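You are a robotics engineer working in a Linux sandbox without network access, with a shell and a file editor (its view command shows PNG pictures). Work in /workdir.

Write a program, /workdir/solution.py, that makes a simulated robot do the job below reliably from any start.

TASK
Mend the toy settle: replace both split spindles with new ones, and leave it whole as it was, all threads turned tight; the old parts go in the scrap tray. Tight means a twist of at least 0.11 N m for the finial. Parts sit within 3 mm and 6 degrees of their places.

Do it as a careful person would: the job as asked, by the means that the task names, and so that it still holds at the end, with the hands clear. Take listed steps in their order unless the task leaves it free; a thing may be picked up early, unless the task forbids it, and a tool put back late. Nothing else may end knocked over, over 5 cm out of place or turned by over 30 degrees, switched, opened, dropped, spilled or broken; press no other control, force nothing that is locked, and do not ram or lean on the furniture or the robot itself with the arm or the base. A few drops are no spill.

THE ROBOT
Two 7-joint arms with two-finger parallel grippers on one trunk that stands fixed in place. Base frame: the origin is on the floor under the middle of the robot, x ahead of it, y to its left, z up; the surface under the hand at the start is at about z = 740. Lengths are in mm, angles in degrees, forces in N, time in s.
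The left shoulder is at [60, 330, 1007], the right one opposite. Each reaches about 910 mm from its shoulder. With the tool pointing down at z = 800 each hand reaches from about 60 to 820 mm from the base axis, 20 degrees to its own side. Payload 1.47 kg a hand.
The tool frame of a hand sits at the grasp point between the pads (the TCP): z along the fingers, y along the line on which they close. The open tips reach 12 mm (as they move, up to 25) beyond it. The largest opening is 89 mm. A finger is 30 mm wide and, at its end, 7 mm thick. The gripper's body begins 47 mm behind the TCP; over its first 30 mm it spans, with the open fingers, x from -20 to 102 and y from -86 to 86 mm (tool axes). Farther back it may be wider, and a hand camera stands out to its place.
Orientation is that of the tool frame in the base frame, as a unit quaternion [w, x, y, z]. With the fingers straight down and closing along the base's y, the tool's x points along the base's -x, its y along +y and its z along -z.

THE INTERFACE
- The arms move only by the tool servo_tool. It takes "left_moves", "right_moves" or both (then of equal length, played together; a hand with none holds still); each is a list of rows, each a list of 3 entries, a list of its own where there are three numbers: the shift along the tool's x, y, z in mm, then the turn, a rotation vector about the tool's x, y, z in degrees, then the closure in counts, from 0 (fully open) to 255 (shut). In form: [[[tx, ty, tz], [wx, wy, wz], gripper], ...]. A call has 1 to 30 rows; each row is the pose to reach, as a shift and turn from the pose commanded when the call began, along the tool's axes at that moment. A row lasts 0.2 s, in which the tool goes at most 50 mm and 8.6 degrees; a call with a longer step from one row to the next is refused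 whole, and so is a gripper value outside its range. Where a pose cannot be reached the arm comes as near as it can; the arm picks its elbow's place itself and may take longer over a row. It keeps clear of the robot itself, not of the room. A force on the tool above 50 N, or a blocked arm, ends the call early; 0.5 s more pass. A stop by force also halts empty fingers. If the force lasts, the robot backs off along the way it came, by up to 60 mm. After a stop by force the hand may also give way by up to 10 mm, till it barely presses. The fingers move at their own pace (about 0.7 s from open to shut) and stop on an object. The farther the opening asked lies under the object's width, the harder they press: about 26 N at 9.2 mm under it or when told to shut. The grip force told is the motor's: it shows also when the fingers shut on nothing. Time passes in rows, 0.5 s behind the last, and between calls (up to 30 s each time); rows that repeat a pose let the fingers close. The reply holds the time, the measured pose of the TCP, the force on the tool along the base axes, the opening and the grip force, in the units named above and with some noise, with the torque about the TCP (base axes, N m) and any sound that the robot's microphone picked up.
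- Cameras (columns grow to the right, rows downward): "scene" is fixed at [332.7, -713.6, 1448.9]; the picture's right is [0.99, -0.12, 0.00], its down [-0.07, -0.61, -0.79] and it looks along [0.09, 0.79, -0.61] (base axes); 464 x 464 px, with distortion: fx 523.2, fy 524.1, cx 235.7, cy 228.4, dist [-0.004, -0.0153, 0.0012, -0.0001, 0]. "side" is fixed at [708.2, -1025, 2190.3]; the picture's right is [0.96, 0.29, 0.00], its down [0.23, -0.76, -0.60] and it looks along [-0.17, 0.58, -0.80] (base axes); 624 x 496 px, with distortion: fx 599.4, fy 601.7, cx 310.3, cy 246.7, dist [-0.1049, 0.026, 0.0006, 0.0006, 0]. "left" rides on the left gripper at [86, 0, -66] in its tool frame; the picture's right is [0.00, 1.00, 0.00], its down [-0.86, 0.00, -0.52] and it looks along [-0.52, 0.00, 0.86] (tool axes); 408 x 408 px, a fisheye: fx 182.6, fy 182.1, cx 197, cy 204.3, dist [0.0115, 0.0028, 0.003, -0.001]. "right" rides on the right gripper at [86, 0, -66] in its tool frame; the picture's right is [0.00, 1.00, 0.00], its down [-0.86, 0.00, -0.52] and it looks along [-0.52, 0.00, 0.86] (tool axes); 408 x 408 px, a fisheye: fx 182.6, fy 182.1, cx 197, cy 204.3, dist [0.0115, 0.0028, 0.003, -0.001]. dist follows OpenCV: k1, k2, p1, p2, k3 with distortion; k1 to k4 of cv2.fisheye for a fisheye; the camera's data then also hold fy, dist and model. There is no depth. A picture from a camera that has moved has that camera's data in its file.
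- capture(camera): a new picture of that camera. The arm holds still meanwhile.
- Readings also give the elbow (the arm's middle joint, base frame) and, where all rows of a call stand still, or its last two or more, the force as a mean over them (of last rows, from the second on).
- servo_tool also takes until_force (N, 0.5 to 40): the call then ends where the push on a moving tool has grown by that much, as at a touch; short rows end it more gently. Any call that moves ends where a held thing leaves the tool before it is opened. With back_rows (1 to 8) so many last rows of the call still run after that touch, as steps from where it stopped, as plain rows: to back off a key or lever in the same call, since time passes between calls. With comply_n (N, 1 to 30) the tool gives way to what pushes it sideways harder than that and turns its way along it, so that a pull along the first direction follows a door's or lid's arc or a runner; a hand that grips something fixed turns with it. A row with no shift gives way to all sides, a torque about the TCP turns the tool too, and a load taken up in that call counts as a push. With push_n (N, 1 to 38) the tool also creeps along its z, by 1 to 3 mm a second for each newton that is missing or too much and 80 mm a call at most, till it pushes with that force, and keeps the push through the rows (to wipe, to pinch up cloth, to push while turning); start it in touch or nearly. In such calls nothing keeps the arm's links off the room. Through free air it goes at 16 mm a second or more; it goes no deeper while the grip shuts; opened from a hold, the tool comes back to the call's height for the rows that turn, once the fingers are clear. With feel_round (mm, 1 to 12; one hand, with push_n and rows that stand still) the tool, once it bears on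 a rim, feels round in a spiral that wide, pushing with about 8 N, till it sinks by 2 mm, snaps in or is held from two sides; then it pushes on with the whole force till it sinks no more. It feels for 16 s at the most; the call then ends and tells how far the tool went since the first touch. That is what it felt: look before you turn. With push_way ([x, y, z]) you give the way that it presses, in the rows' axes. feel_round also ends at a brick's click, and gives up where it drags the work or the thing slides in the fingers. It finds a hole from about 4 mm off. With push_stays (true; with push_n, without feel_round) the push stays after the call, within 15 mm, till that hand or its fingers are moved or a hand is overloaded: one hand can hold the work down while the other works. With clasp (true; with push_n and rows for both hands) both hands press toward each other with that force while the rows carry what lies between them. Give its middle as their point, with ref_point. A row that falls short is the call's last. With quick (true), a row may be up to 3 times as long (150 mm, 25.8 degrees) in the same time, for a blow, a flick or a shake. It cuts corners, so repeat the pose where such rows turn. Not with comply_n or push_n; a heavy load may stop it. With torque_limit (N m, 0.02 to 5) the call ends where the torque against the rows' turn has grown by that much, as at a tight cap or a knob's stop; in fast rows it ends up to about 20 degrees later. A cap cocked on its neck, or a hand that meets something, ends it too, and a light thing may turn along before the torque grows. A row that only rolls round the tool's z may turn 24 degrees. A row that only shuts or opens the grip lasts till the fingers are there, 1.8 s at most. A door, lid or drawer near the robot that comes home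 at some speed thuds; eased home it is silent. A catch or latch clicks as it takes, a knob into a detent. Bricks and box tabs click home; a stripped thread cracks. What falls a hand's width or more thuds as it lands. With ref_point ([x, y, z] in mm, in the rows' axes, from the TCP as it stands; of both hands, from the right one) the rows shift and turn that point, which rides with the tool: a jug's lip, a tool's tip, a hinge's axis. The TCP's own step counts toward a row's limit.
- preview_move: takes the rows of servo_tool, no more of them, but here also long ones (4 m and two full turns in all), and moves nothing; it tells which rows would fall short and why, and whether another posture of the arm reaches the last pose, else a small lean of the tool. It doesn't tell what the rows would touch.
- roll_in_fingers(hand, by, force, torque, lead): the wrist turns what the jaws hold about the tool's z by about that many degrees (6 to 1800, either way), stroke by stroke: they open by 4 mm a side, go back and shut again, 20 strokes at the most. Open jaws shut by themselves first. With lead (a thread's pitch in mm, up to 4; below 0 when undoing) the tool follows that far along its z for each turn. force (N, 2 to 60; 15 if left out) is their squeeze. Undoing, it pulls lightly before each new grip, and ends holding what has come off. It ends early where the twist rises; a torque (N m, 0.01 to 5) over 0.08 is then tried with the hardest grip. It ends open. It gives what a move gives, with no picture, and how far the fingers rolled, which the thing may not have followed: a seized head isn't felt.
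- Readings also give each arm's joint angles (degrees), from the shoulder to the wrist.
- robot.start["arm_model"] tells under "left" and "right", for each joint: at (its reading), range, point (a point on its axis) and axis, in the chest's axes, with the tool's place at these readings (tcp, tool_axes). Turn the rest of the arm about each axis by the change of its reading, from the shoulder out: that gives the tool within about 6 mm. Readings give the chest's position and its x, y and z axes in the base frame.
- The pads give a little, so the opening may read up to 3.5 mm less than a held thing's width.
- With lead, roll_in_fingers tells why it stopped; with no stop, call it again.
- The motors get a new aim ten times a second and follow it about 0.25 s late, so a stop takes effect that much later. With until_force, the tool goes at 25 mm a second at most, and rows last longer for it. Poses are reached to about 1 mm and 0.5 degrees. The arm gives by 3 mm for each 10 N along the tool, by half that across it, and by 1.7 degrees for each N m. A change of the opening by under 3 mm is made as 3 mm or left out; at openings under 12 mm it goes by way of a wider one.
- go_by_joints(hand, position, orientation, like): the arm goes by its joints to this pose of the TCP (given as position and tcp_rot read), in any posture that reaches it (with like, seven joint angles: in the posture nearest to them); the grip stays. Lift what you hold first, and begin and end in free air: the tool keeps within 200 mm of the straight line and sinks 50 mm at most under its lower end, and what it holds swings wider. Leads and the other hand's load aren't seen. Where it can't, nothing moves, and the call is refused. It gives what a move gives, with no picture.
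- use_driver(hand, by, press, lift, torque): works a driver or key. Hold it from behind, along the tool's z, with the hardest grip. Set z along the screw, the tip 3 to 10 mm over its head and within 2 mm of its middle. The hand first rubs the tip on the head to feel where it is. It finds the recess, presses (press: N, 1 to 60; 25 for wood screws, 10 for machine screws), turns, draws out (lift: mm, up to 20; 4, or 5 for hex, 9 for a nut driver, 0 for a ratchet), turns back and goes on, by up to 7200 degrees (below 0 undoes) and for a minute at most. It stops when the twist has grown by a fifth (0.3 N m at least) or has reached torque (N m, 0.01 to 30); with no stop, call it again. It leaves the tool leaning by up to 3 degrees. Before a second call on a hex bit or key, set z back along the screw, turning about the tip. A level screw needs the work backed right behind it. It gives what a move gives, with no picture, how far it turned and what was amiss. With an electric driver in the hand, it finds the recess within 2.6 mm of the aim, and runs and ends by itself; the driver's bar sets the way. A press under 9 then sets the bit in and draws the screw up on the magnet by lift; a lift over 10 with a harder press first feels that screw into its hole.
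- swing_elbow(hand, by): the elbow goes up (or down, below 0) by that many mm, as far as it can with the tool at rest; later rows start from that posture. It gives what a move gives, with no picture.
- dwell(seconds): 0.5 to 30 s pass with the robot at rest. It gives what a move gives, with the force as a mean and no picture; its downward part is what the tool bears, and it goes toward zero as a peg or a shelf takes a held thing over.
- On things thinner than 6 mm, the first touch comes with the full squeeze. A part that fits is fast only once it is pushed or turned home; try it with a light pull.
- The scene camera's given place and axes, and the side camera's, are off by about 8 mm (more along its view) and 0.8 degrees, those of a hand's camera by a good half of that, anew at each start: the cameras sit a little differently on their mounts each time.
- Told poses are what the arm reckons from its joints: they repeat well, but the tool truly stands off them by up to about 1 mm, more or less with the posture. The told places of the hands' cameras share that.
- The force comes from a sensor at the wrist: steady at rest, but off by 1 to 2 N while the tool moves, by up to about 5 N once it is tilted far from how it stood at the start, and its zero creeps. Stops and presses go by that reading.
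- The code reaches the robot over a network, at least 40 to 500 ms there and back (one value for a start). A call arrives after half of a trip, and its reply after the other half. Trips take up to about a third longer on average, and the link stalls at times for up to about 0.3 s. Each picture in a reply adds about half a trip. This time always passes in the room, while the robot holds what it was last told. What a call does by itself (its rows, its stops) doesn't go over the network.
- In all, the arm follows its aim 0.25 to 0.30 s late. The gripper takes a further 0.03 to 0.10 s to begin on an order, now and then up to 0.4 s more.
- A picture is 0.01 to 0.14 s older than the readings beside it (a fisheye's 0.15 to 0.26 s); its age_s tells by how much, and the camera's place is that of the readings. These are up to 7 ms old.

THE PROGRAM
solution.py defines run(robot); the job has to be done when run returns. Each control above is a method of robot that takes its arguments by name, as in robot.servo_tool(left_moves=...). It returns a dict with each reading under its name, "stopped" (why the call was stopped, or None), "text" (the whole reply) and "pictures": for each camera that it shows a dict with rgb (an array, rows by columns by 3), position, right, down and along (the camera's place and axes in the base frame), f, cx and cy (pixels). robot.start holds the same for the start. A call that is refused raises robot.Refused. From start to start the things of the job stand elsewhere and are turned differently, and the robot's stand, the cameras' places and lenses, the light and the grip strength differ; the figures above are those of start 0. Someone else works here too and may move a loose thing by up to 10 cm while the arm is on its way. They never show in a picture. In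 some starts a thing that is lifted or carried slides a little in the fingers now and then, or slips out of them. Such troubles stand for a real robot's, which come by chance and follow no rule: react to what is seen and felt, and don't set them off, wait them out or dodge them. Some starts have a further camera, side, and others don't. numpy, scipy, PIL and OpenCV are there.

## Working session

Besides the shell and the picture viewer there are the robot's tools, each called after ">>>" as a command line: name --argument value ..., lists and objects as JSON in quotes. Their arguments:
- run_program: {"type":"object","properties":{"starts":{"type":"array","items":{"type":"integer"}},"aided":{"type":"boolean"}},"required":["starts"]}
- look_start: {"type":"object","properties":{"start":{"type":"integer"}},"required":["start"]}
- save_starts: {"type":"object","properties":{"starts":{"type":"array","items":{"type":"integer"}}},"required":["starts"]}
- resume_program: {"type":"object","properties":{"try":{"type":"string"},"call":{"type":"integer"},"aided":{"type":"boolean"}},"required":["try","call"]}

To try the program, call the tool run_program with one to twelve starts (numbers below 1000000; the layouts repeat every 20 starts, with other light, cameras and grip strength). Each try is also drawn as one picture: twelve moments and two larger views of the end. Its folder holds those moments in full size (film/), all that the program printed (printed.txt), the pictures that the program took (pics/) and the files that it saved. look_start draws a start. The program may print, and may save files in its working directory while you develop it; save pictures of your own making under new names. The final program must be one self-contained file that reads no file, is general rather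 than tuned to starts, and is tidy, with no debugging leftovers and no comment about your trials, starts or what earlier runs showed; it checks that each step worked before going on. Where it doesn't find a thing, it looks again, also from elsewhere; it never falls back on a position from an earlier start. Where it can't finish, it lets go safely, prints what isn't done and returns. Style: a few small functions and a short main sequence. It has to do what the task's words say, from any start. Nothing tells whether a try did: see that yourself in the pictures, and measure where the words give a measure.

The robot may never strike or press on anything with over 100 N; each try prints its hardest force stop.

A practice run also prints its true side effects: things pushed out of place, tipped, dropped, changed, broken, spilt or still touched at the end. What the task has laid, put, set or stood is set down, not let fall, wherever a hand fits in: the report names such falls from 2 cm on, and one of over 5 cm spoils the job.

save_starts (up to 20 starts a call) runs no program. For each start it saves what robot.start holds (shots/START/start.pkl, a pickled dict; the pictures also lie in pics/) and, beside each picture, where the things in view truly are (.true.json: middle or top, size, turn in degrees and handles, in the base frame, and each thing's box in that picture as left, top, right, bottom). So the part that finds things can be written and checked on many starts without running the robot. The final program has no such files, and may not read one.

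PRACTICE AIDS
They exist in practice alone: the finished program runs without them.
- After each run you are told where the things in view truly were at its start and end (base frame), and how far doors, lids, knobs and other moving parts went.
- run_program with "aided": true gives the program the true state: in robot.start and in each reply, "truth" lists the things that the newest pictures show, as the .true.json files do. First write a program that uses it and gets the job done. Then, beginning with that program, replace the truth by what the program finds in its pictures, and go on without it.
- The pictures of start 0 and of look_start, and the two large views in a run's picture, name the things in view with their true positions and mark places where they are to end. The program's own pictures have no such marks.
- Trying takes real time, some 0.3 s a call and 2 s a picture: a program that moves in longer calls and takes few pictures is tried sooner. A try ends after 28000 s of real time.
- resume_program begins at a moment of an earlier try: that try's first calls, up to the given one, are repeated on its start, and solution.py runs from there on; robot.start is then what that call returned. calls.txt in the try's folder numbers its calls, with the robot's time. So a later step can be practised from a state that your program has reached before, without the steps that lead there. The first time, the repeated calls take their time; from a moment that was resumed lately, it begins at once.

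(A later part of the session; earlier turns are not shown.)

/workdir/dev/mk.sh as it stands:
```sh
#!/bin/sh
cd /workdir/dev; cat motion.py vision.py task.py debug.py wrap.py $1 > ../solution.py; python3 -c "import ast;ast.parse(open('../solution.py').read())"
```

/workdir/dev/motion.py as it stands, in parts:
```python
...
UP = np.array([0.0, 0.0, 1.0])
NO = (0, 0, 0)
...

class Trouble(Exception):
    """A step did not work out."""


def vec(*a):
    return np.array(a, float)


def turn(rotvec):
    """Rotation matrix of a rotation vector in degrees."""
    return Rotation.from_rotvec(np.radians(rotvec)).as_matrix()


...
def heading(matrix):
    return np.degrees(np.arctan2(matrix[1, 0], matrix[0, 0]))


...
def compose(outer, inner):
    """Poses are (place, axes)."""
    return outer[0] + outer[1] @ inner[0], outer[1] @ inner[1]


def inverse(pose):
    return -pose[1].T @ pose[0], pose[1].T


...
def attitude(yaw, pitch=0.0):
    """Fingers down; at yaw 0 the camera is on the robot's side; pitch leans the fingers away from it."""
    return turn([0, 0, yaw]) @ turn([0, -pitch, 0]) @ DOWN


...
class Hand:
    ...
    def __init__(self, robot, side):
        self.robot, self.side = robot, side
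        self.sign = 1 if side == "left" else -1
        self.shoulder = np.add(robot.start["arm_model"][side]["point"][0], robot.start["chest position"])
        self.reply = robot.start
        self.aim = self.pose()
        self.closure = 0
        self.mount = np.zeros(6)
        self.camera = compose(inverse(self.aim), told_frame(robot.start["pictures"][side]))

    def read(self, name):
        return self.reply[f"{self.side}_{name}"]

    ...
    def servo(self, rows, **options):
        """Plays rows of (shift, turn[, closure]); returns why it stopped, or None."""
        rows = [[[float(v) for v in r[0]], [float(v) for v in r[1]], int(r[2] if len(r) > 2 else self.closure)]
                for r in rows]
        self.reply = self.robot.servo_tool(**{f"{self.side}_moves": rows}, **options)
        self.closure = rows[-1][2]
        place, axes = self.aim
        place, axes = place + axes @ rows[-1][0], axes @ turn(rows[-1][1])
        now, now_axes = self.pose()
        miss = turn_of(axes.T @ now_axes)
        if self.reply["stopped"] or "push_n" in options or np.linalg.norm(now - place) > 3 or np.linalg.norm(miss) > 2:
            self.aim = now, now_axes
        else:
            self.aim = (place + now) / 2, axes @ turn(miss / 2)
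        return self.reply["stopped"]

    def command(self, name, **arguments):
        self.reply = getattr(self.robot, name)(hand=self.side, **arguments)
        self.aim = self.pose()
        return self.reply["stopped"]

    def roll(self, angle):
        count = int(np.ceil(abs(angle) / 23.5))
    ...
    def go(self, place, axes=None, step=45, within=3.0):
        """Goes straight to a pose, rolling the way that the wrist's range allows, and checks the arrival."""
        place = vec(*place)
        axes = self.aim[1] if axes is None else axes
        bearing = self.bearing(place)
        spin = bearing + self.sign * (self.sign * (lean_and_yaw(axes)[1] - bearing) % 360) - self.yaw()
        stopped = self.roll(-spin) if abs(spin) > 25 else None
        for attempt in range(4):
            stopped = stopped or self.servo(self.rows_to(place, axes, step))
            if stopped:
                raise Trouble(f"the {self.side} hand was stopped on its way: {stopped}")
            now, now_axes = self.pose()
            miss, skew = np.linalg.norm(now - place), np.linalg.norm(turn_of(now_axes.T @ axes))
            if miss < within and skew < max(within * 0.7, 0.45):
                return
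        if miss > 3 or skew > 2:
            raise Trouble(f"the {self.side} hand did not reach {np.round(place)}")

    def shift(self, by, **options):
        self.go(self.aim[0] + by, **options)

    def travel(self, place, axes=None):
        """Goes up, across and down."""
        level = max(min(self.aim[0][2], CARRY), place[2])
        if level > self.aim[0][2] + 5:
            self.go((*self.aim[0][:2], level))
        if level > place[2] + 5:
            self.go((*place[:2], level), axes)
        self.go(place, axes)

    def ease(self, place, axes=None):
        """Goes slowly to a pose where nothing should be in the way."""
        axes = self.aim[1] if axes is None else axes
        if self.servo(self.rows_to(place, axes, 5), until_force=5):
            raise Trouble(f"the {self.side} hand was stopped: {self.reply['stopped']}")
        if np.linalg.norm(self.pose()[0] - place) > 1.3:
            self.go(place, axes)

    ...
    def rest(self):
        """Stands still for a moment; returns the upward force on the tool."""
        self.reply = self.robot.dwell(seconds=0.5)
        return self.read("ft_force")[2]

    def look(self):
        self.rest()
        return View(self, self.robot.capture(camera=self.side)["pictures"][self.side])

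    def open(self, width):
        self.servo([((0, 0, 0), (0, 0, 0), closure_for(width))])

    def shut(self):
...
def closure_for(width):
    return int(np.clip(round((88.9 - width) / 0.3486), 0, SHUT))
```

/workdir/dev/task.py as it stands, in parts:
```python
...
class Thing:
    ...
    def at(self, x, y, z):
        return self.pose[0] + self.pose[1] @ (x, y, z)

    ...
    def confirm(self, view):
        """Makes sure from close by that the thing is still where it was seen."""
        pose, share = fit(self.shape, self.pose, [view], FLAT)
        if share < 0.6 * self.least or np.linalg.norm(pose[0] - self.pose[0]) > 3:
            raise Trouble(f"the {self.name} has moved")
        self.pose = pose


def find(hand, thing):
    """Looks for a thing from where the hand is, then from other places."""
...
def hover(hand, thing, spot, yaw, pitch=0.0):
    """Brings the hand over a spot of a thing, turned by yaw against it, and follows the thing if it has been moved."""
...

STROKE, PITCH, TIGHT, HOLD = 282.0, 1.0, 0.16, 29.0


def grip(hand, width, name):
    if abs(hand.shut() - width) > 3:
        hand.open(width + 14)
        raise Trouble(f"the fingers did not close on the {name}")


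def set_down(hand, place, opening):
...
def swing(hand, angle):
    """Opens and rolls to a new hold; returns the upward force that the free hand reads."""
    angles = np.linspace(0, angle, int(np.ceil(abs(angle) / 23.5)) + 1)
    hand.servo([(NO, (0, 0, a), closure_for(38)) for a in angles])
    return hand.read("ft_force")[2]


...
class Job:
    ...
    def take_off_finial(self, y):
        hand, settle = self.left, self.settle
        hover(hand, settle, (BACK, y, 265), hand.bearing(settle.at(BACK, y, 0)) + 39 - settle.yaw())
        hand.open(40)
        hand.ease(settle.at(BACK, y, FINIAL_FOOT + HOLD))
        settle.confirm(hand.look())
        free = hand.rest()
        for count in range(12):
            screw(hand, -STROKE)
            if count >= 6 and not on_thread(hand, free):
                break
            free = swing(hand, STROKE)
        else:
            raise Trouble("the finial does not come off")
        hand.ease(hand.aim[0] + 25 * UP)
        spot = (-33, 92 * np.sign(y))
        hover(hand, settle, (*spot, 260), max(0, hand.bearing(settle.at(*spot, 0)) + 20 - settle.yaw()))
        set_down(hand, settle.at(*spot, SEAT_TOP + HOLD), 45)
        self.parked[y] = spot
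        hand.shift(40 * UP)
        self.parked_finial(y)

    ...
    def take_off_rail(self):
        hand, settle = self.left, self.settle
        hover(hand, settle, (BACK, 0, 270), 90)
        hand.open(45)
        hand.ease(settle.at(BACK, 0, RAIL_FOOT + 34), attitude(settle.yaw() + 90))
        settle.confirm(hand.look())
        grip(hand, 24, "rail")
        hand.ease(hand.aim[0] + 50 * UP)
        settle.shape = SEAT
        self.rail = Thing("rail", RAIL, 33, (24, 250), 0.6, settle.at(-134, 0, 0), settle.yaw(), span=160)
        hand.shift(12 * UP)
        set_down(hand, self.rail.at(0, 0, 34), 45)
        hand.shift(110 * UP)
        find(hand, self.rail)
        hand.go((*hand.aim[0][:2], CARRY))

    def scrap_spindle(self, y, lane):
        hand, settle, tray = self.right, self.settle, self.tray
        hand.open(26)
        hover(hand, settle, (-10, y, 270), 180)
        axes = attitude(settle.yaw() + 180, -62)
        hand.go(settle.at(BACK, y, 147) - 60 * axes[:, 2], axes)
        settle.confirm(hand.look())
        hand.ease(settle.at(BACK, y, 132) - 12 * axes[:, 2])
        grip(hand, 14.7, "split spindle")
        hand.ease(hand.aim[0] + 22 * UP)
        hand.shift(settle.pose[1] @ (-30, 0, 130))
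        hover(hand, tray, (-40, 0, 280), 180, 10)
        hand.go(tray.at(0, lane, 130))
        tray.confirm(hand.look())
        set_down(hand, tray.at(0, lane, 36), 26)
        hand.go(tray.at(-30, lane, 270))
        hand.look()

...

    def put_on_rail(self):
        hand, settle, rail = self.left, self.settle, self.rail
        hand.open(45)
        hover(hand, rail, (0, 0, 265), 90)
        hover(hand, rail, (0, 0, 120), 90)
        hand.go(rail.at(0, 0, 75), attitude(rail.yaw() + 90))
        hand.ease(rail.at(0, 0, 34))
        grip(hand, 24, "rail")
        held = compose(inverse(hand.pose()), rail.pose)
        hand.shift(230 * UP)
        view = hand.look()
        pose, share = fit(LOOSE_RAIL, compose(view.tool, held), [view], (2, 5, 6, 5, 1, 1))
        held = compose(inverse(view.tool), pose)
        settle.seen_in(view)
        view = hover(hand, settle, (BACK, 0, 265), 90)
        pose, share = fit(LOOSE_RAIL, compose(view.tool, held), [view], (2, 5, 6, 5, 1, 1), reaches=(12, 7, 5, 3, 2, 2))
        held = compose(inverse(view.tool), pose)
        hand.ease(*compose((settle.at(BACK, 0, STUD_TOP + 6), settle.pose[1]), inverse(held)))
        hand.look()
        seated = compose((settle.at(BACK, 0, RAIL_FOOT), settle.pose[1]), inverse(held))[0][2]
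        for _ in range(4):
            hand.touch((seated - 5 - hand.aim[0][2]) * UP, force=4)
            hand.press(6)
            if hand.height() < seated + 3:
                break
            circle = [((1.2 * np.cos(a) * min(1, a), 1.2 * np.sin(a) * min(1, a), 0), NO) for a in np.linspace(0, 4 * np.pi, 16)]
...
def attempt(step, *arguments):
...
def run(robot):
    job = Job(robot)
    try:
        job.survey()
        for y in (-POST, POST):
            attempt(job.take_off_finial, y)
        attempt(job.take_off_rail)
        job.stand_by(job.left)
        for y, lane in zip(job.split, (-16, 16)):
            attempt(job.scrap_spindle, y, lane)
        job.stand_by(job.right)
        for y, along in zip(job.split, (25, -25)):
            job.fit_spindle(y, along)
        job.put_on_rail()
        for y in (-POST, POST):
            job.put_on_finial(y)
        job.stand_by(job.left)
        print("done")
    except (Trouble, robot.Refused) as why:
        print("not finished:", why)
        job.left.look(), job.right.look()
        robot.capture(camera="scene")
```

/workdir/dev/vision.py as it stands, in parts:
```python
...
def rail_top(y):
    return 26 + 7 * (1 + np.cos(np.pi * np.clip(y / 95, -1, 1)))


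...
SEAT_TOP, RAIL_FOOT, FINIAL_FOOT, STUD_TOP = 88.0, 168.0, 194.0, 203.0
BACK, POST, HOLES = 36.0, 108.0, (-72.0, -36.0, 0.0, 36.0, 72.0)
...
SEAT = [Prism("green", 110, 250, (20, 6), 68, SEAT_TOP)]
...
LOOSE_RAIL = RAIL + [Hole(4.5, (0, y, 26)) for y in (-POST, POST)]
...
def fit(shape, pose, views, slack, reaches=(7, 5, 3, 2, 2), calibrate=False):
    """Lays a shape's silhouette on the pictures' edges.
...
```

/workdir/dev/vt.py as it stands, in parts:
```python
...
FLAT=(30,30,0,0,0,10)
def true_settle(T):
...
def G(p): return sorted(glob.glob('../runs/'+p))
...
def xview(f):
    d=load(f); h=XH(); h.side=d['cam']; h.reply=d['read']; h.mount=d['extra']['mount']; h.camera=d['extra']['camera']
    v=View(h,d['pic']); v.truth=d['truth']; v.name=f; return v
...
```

View /workdir/v/a.png

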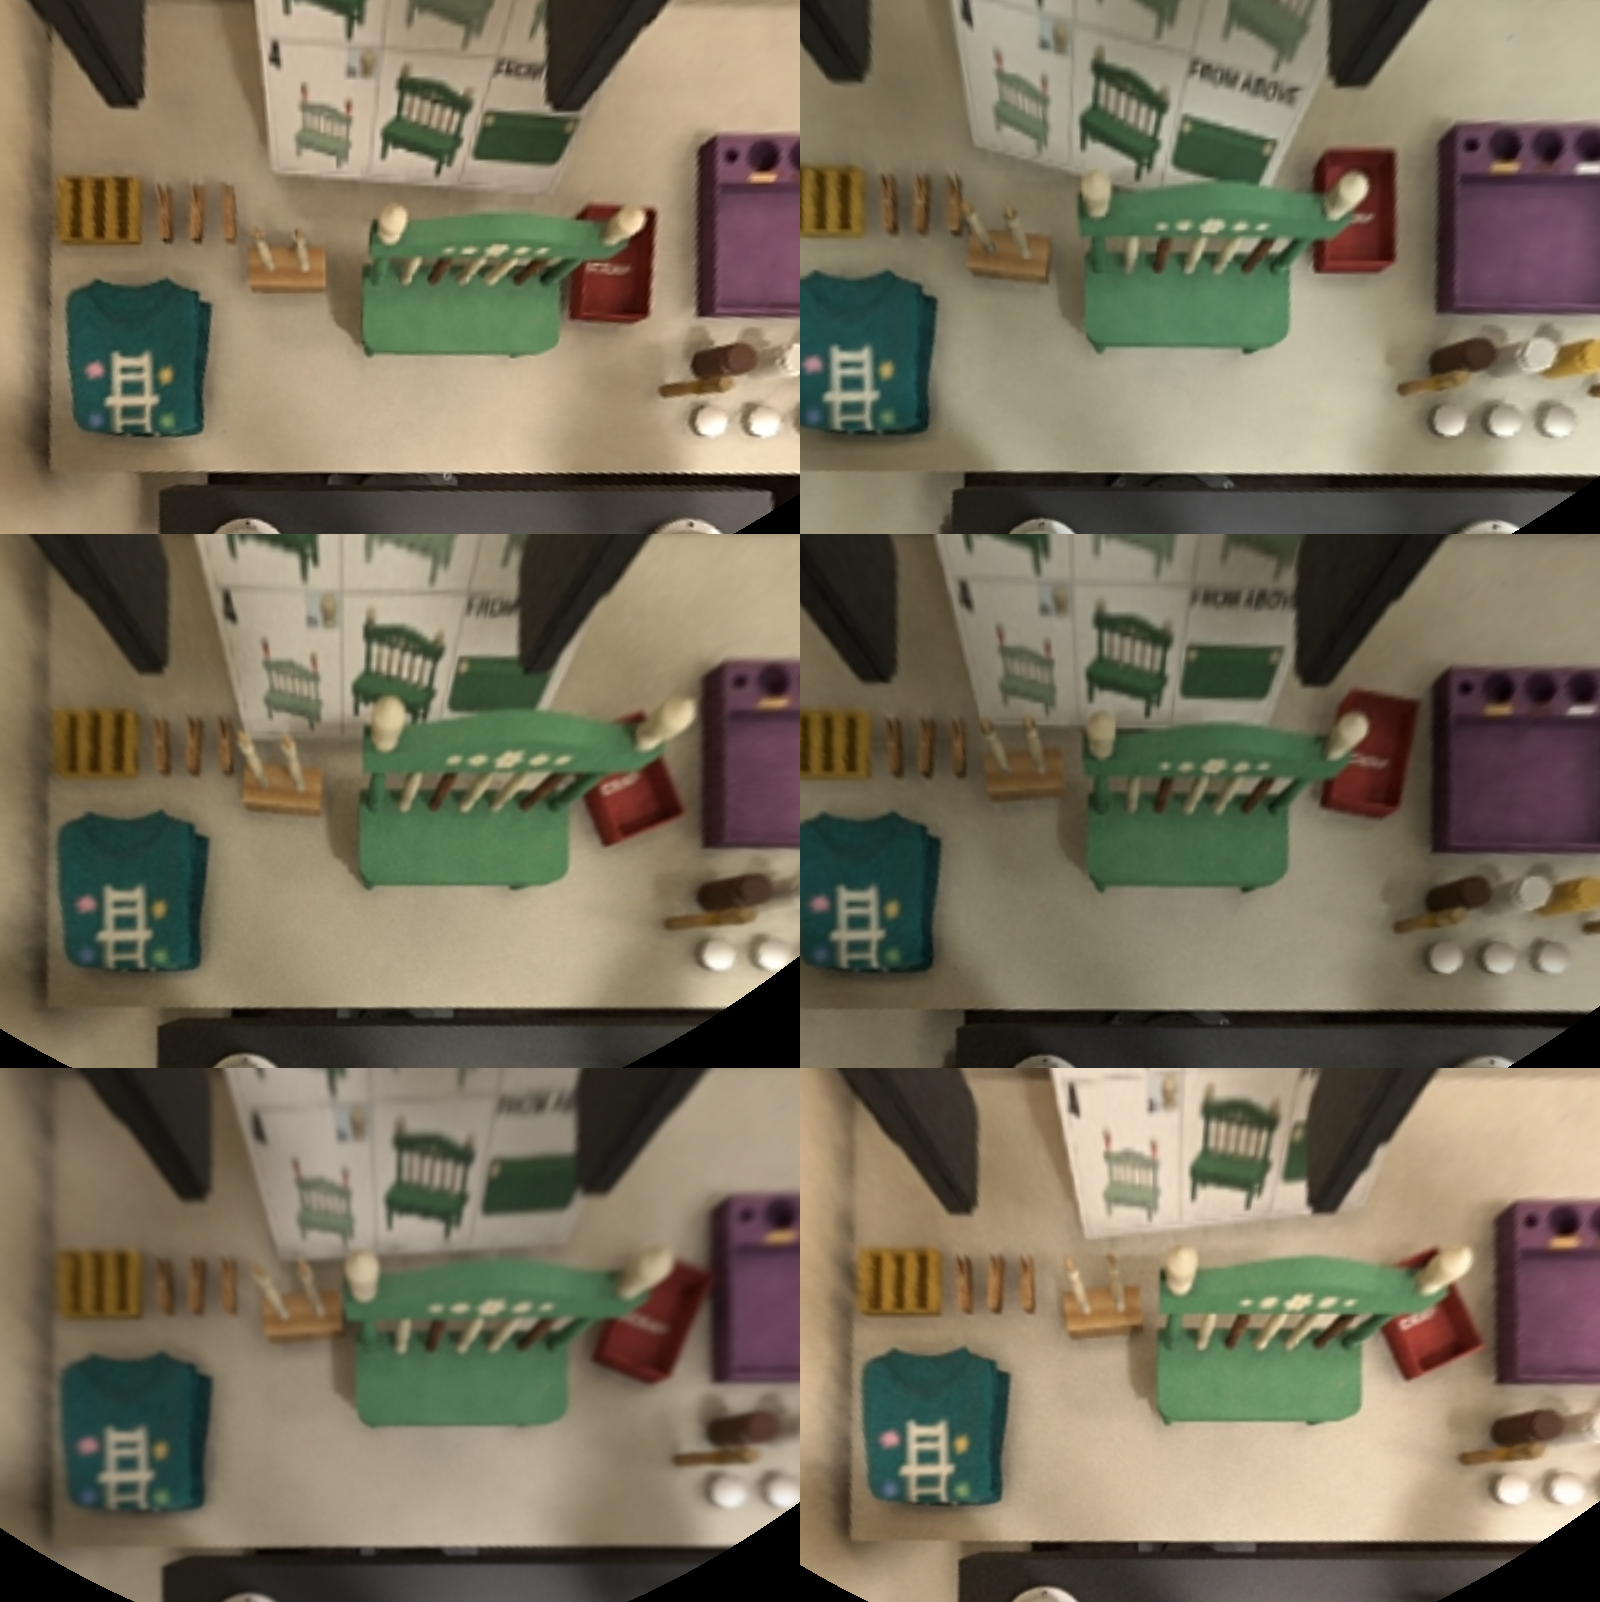

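```bash
cd /workdir/dev; cat > t15.py <<'E'
exec(open('vt.py').read())
# settle and in-hand rail estimates in the side view and top view against truth
for r in G('015*'):
    fs=sorted(glob.glob(r+'/snap_*_put_on_rail.pkl'))[:1]+sorted(glob.glob(r+'/snap_*put_on_rail.hover.find.pkl'))[2:3]
    if len(fs)<2: continue
    out=[]
    for f in fs:
        v=xview(f); ts=true_settle(v.truth)
        if ts is None: continue
        p,s=fit(SEAT,ts,[v],FLAT); out.append('%s %.2f %.2f'%(np.round((p[0]-ts[0])[:2],1),heading(p[1])-heading(ts[1]),s))
    print(r[8:],np.round(ts[0][:2],1),round(heading(ts[1]),1),' | '.join(out))
E
python3 t15.py; for s in 7 11 12 13 14 16 17; do grep -A14 "snap_05[01]_put_on_rail$" ../runs/015_start$s/log.txt | grep -E "until_force': 4|push_n" | head -4| sed -E 's/ rt=[0-9]+| el\[[^]]*\]| J\[[^]]*\]| q\[[^]]*\]//g' | cut -c1-170; echo; done
```

```text
015_start11 [411.  139.5] 1.0 [ 0.2 -0.6] -0.97 0.72 | [0.6 0.4] -0.79 0.35
015_start12 [410.   40.8] 0.0 [-0.  -0.1] -0.03 0.70 | [-0.1  0. ] 0.20 0.36
015_start13 [411.7 140. ] 0.0 [ 0.1 -0.6] 0.05 0.72 | [0.5 0. ] 0.18 0.36
015_start14 [411.   39.3] 0.0 [-0.8  0.6] 0.29 0.70 | [-0.5 -0.8] 0.41 0.37
015_start15 [411.  38.] 0.0 [ 0.3 -0.5] -0.43 0.71 | [0.3 0.1] -0.37 0.36
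015_start16 [411.   39.8] 0.0 [0.3 0.2] 0.12 0.71 | [ 0.5 -0.8] 0.29 0.38
015_start17 [459.8 140.7] 0.0 [-1.  -0.6] 0.06 0.72 | [-0.6 -1.2] 0.25 0.37
015_start6 [411.   95.3] 1.0 [-0.3  1.5] -0.28 0.70 | [-0.9  2.3] 0.15 0.37
015_start7 [460.2  40. ] 0.0 [-0.2  0.8] 0.62 0.71 | [ 0.1 -0.5] 0.73 0.36
015_start9 [409.8  36.8] 0.0 [-0.5 -0.3] 0.20 0.70 | [0.1 0.5] 0.20 0.35
294 servo {'until_force': 4} t=442.2 l [496.2, 39.8, 941.5] F[-0.5, 0.4, 0.6] T[-0.1, -0.09, 0.03] w23.9/27.9 stopped in row 24 (left hand): the force on the tool changed
295 servo {'push_n': 6} t=443.6 l [496.3, 39.8, 941.5] F[-2.2, 1.3, 5.5] T[0.05, 0.02, 0.01] w23.9/27.9 

294 servo {'until_force': 4} t=550.2 l [447.2, 140.7, 942.1] F[-0.6, -0.1, 1.1] T[-0.24, -0.07, -0.04] w23.9/27.9 stopped in row 23 (left hand): the force on the tool cha
295 servo {'push_n': 6} t=552.0 l [447.5, 140.6, 942.1] F[-2.6, 1.6, 6.0] T[-0.08, -0.01, -0.02] w23.9/27.4 

292 servo {'until_force': 4} t=493.7 l [446.3, 41.2, 942.2] F[-0.2, 0.3, 0.9] T[0.11, 0.06, 0.09] w23.9/28.7 head pan, tilt: [12.8, 53.2] | stopped in row 23 (left hand):
293 servo {'push_n': 6} t=495.3 l [446.4, 41.1, 942.2] F[-1.6, 1.4, 5.4] T[0.07, 0.13, 0.09] w23.9/28.1 head pan, tilt: [12.8, 53.2]

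296 servo {'until_force': 4} t=444.0 l [448.3, 139.9, 941.5] F[-0.6, 0.2, 0.2] T[0.02, -0.02, 0.01] w23.9/28.1 stopped in row 24 (left hand): the force on the tool change
297 servo {'push_n': 6} t=445.5 l [448.8, 139.9, 941.5] F[-2.1, 1.1, 5.4] T[0.13, 0.07, -0.04] w23.9/28.3 

294 servo {'until_force': 4} t=489.8 l [446.3, 38.4, 942.6] F[-0.2, 0.1, 1.6] T[0.18, 0.02, 0.01] w24.0/28.0 stopped in row 24 (left hand): the force on the tool changed 
295 servo {'push_n': 6} t=491.4 l [446.4, 38.2, 942.6] F[-1.8, 1.2, 5.8] T[0.12, 0.09, 0.04] w24.0/29.0 

299 servo {'until_force': 4} t=495.4 l [447.7, 38.9, 942.2] F[0.4, -1.2, 0.7] T[0.21, 0.08, 0.02] w24.0/24.0 stopped in row 24 (left hand): the force on the tool changed 
300 servo {'push_n': 6} t=497.1 l [447.7, 38.9, 942.2] F[-1.4, 0.3, 5.7] T[0.28, 0.19, 0.02] w24.0/23.5 

299 servo {'until_force': 4} t=513.9 l [495.9, 140.4, 941.8] F[-0.8, -0.4, 0.8] T[0.06, -0.12, 0.01] w24.1/28.1 stopped in row 24 (left hand): the force on the tool chang
300 servo {'push_n': 6} t=515.6 l [496.0, 140.4, 941.8] F[-2.7, 0.8, 5.6] T[-0.08, -0.03, -0.1] w24.1/28.0 
```

```bash
cd /workdir/dev; cp task.py task_v1.py; python3 - <<'E'
import re
m=open('motion.py').read()
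m=m.replace('''class Trouble(Exception):
    """A step did not work out."""
''','''class Trouble(Exception):
    """A step did not work out."""


class Lost(Trouble):
    """A part has left the fingers."""
''')
m=m.replace('''        self.closure = 0
        self.mount''','''        self.closure, self.load = 0, None
        self.mount''')
m=m.replace('''            self.aim = (place + now) / 2, axes @ turn(miss / 2)
        return self.reply["stopped"]
''','''            self.aim = (place + now) / 2, axes @ turn(miss / 2)
        self.check_load()
        return self.reply["stopped"]

    def check_load(self):
        if self.load and self.read("gripper_width") < self.load - 5:
            self.load = None
            raise Lost(f"a part slipped out of the {self.side} hand")
''')
m=m.replace('''        self.reply = self.robot.dwell(seconds=0.5)
''','''        self.reply = self.robot.dwell(seconds=0.5)
        self.check_load()
''')
m=m.replace('''    def open(self, width):
''','''    def open(self, width):
        self.load = None
''')
m=m.replace('''        if miss > 3 or skew > 2:
''','''        if miss > within or skew > within:
''')
m=m.replace('''            if miss < within and skew < max(within * 0.7, 0.45):
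                return
        if miss > within or skew > within:
            raise Trouble''','''            if miss < within and skew < within * 0.7:
                return
        raise Trouble''')
m=m.replace('''            self.go((*place[:2], level), axes)
        self.go(place, axes)
''','''            self.go((*place[:2], level), axes, within=20)
        self.go(place, axes)
''')
open('motion.py','w').write(m)
t=open('task.py').read()
t=t.replace('''        raise Trouble(f"the fingers did not close on the {name}")
''','''        raise Trouble(f"the fingers did not close on the {name}")
    hand.load = width
''')
t=t.replace('''        hand.ease(hand.aim[0] + 25 * UP)
        spot''','''        hand.load = 25
        hand.ease(hand.aim[0] + 25 * UP)
        spot''')
t=t.replace('''    hand.servo([(NO, (0, 0, a), closure_for(38)) for a in angles])''','''    hand.load = None
    hand.servo([(NO, (0, 0, a), closure_for(38)) for a in angles])''')
t=t.replace('''settle.at(-134, 0, 0), settle.yaw()''','''settle.at(*RAIL_PARK, 0), settle.yaw()''')
t=t.replace('''STROKE, PITCH, TIGHT, HOLD = 282.0, 1.0, 0.16, 29.0
''','''STROKE, PITCH, TIGHT, HOLD = 282.0, 1.0, 0.16, 29.0
RAIL_PARK = (-150, 160)
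''')
t=t.replace('''        hover(hand, settle, (-10, y, 270), 180)
''','''        hover(hand, settle, (-30, y, 260), 180, -20)
''')
a=t.index('    def put_on_rail(self):'); b=t.index('        hand.ease(*compose((settle.at(BACK, 0, STUD_TOP + 6)')
t=t[:a]+'''    def take_rail(self):
        hand, settle, rail = self.left, self.settle, self.rail
        hand.open(45)
        for _ in range(3):
            hover(hand, rail, (0, 0, 265), 90)
            clear = [y for y in range(0, 111, 10) if self.clear_of_settle(rail.at(0, y, 0))]
            if not clear:
                raise Trouble("the rail stands too near the settle to be taken")
            yaw = 270 if clear[0] else 90
            hover(hand, rail, (0, clear[0], 265), yaw)
            hand.go(rail.at(0, clear[0], 75), attitude(rail.yaw() + yaw))
            rail.confirm(hand.look())
            height = rail_top(clear[0]) - 6 if clear[0] == 0 else 30
            hand.ease(rail.at(0, clear[0], height))
            rail.confirm(hand.look())
            grip(hand, 24, "rail")
            held = compose(inverse(hand.pose()), rail.pose)
            if clear[0] == 0:
                return held
            rail.pose = settle.at(*RAIL_PARK, 0), settle.pose[1]
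            hand.ease(*compose((rail.at(0, 0, 1), rail.pose[1]), inverse(held)))
            hand.open(45)
        raise Trouble("the rail does not stay in one place")

    def clear_of_settle(self, point):
        x, y, _ = self.settle.pose[1].T @ (point - self.settle.pose[0])
        return x < -130 or y > 165

    def put_on_rail(self):
        hand, settle, rail = self.left, self.settle, self.rail
        held = attempt(self.take_rail)
        hand.shift(230 * UP)
        view = hover(hand, settle, (-120, 0, 265), 90)
        pose, share = fit(LOOSE_RAIL, compose(view.tool, held), [view], (2, 5, 6, 5, 1, 1), reaches=(12, 7, 5, 3, 2, 2))
        held = compose(inverse(view.tool), pose)
        hand.go(settle.at(BACK, 0, 265))
        view = hand.look()
        settle.confirm(view)
        pose, share = fit(LOOSE_RAIL, compose(view.tool, held), [view], (2, 5, 6, 5, 1, 1), reaches=(12, 7, 5, 3, 2, 2))
        held = compose(inverse(view.tool), pose)
'''+t[b:]
t=t.replace('''        job.left.look(), job.right.look()
''','''        job.left.load = job.right.load = None
        job.left.look(), job.right.look()
''')
open('task.py','w').write(t)
E
sed -n '/def go/,/def shift/p' motion.py; grep -n "within" task.py motion.py; ./mk.sh
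```

```text
    def go(self, place, axes=None, step=45, within=3.0):
        """Goes straight to a pose, rolling the way that the wrist's range allows, and checks the arrival."""
        place = vec(*place)
        axes = self.aim[1] if axes is None else axes
        bearing = self.bearing(place)
        spin = bearing + self.sign * (self.sign * (lean_and_yaw(axes)[1] - bearing) % 360) - self.yaw()
        stopped = self.roll(-spin) if abs(spin) > 25 else None
        for attempt in range(4):
            stopped = stopped or self.servo(self.rows_to(place, axes, step))
            if stopped:
                raise Trouble(f"the {self.side} hand was stopped on its way: {stopped}")
            now, now_axes = self.pose()
            miss, skew = np.linalg.norm(now - place), np.linalg.norm(turn_of(now_axes.T @ axes))
            if miss < within and skew < within * 0.7:
                return
        raise Trouble(f"the {self.side} hand did not reach {np.round(place)}")

    def shift(self, by, **options):
motion.py:134:    def go(self, place, axes=None, step=45, within=3.0):
motion.py:147:            if miss < within and skew < within * 0.7:
motion.py:160:            self.go((*place[:2], level), axes, within=20)
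```

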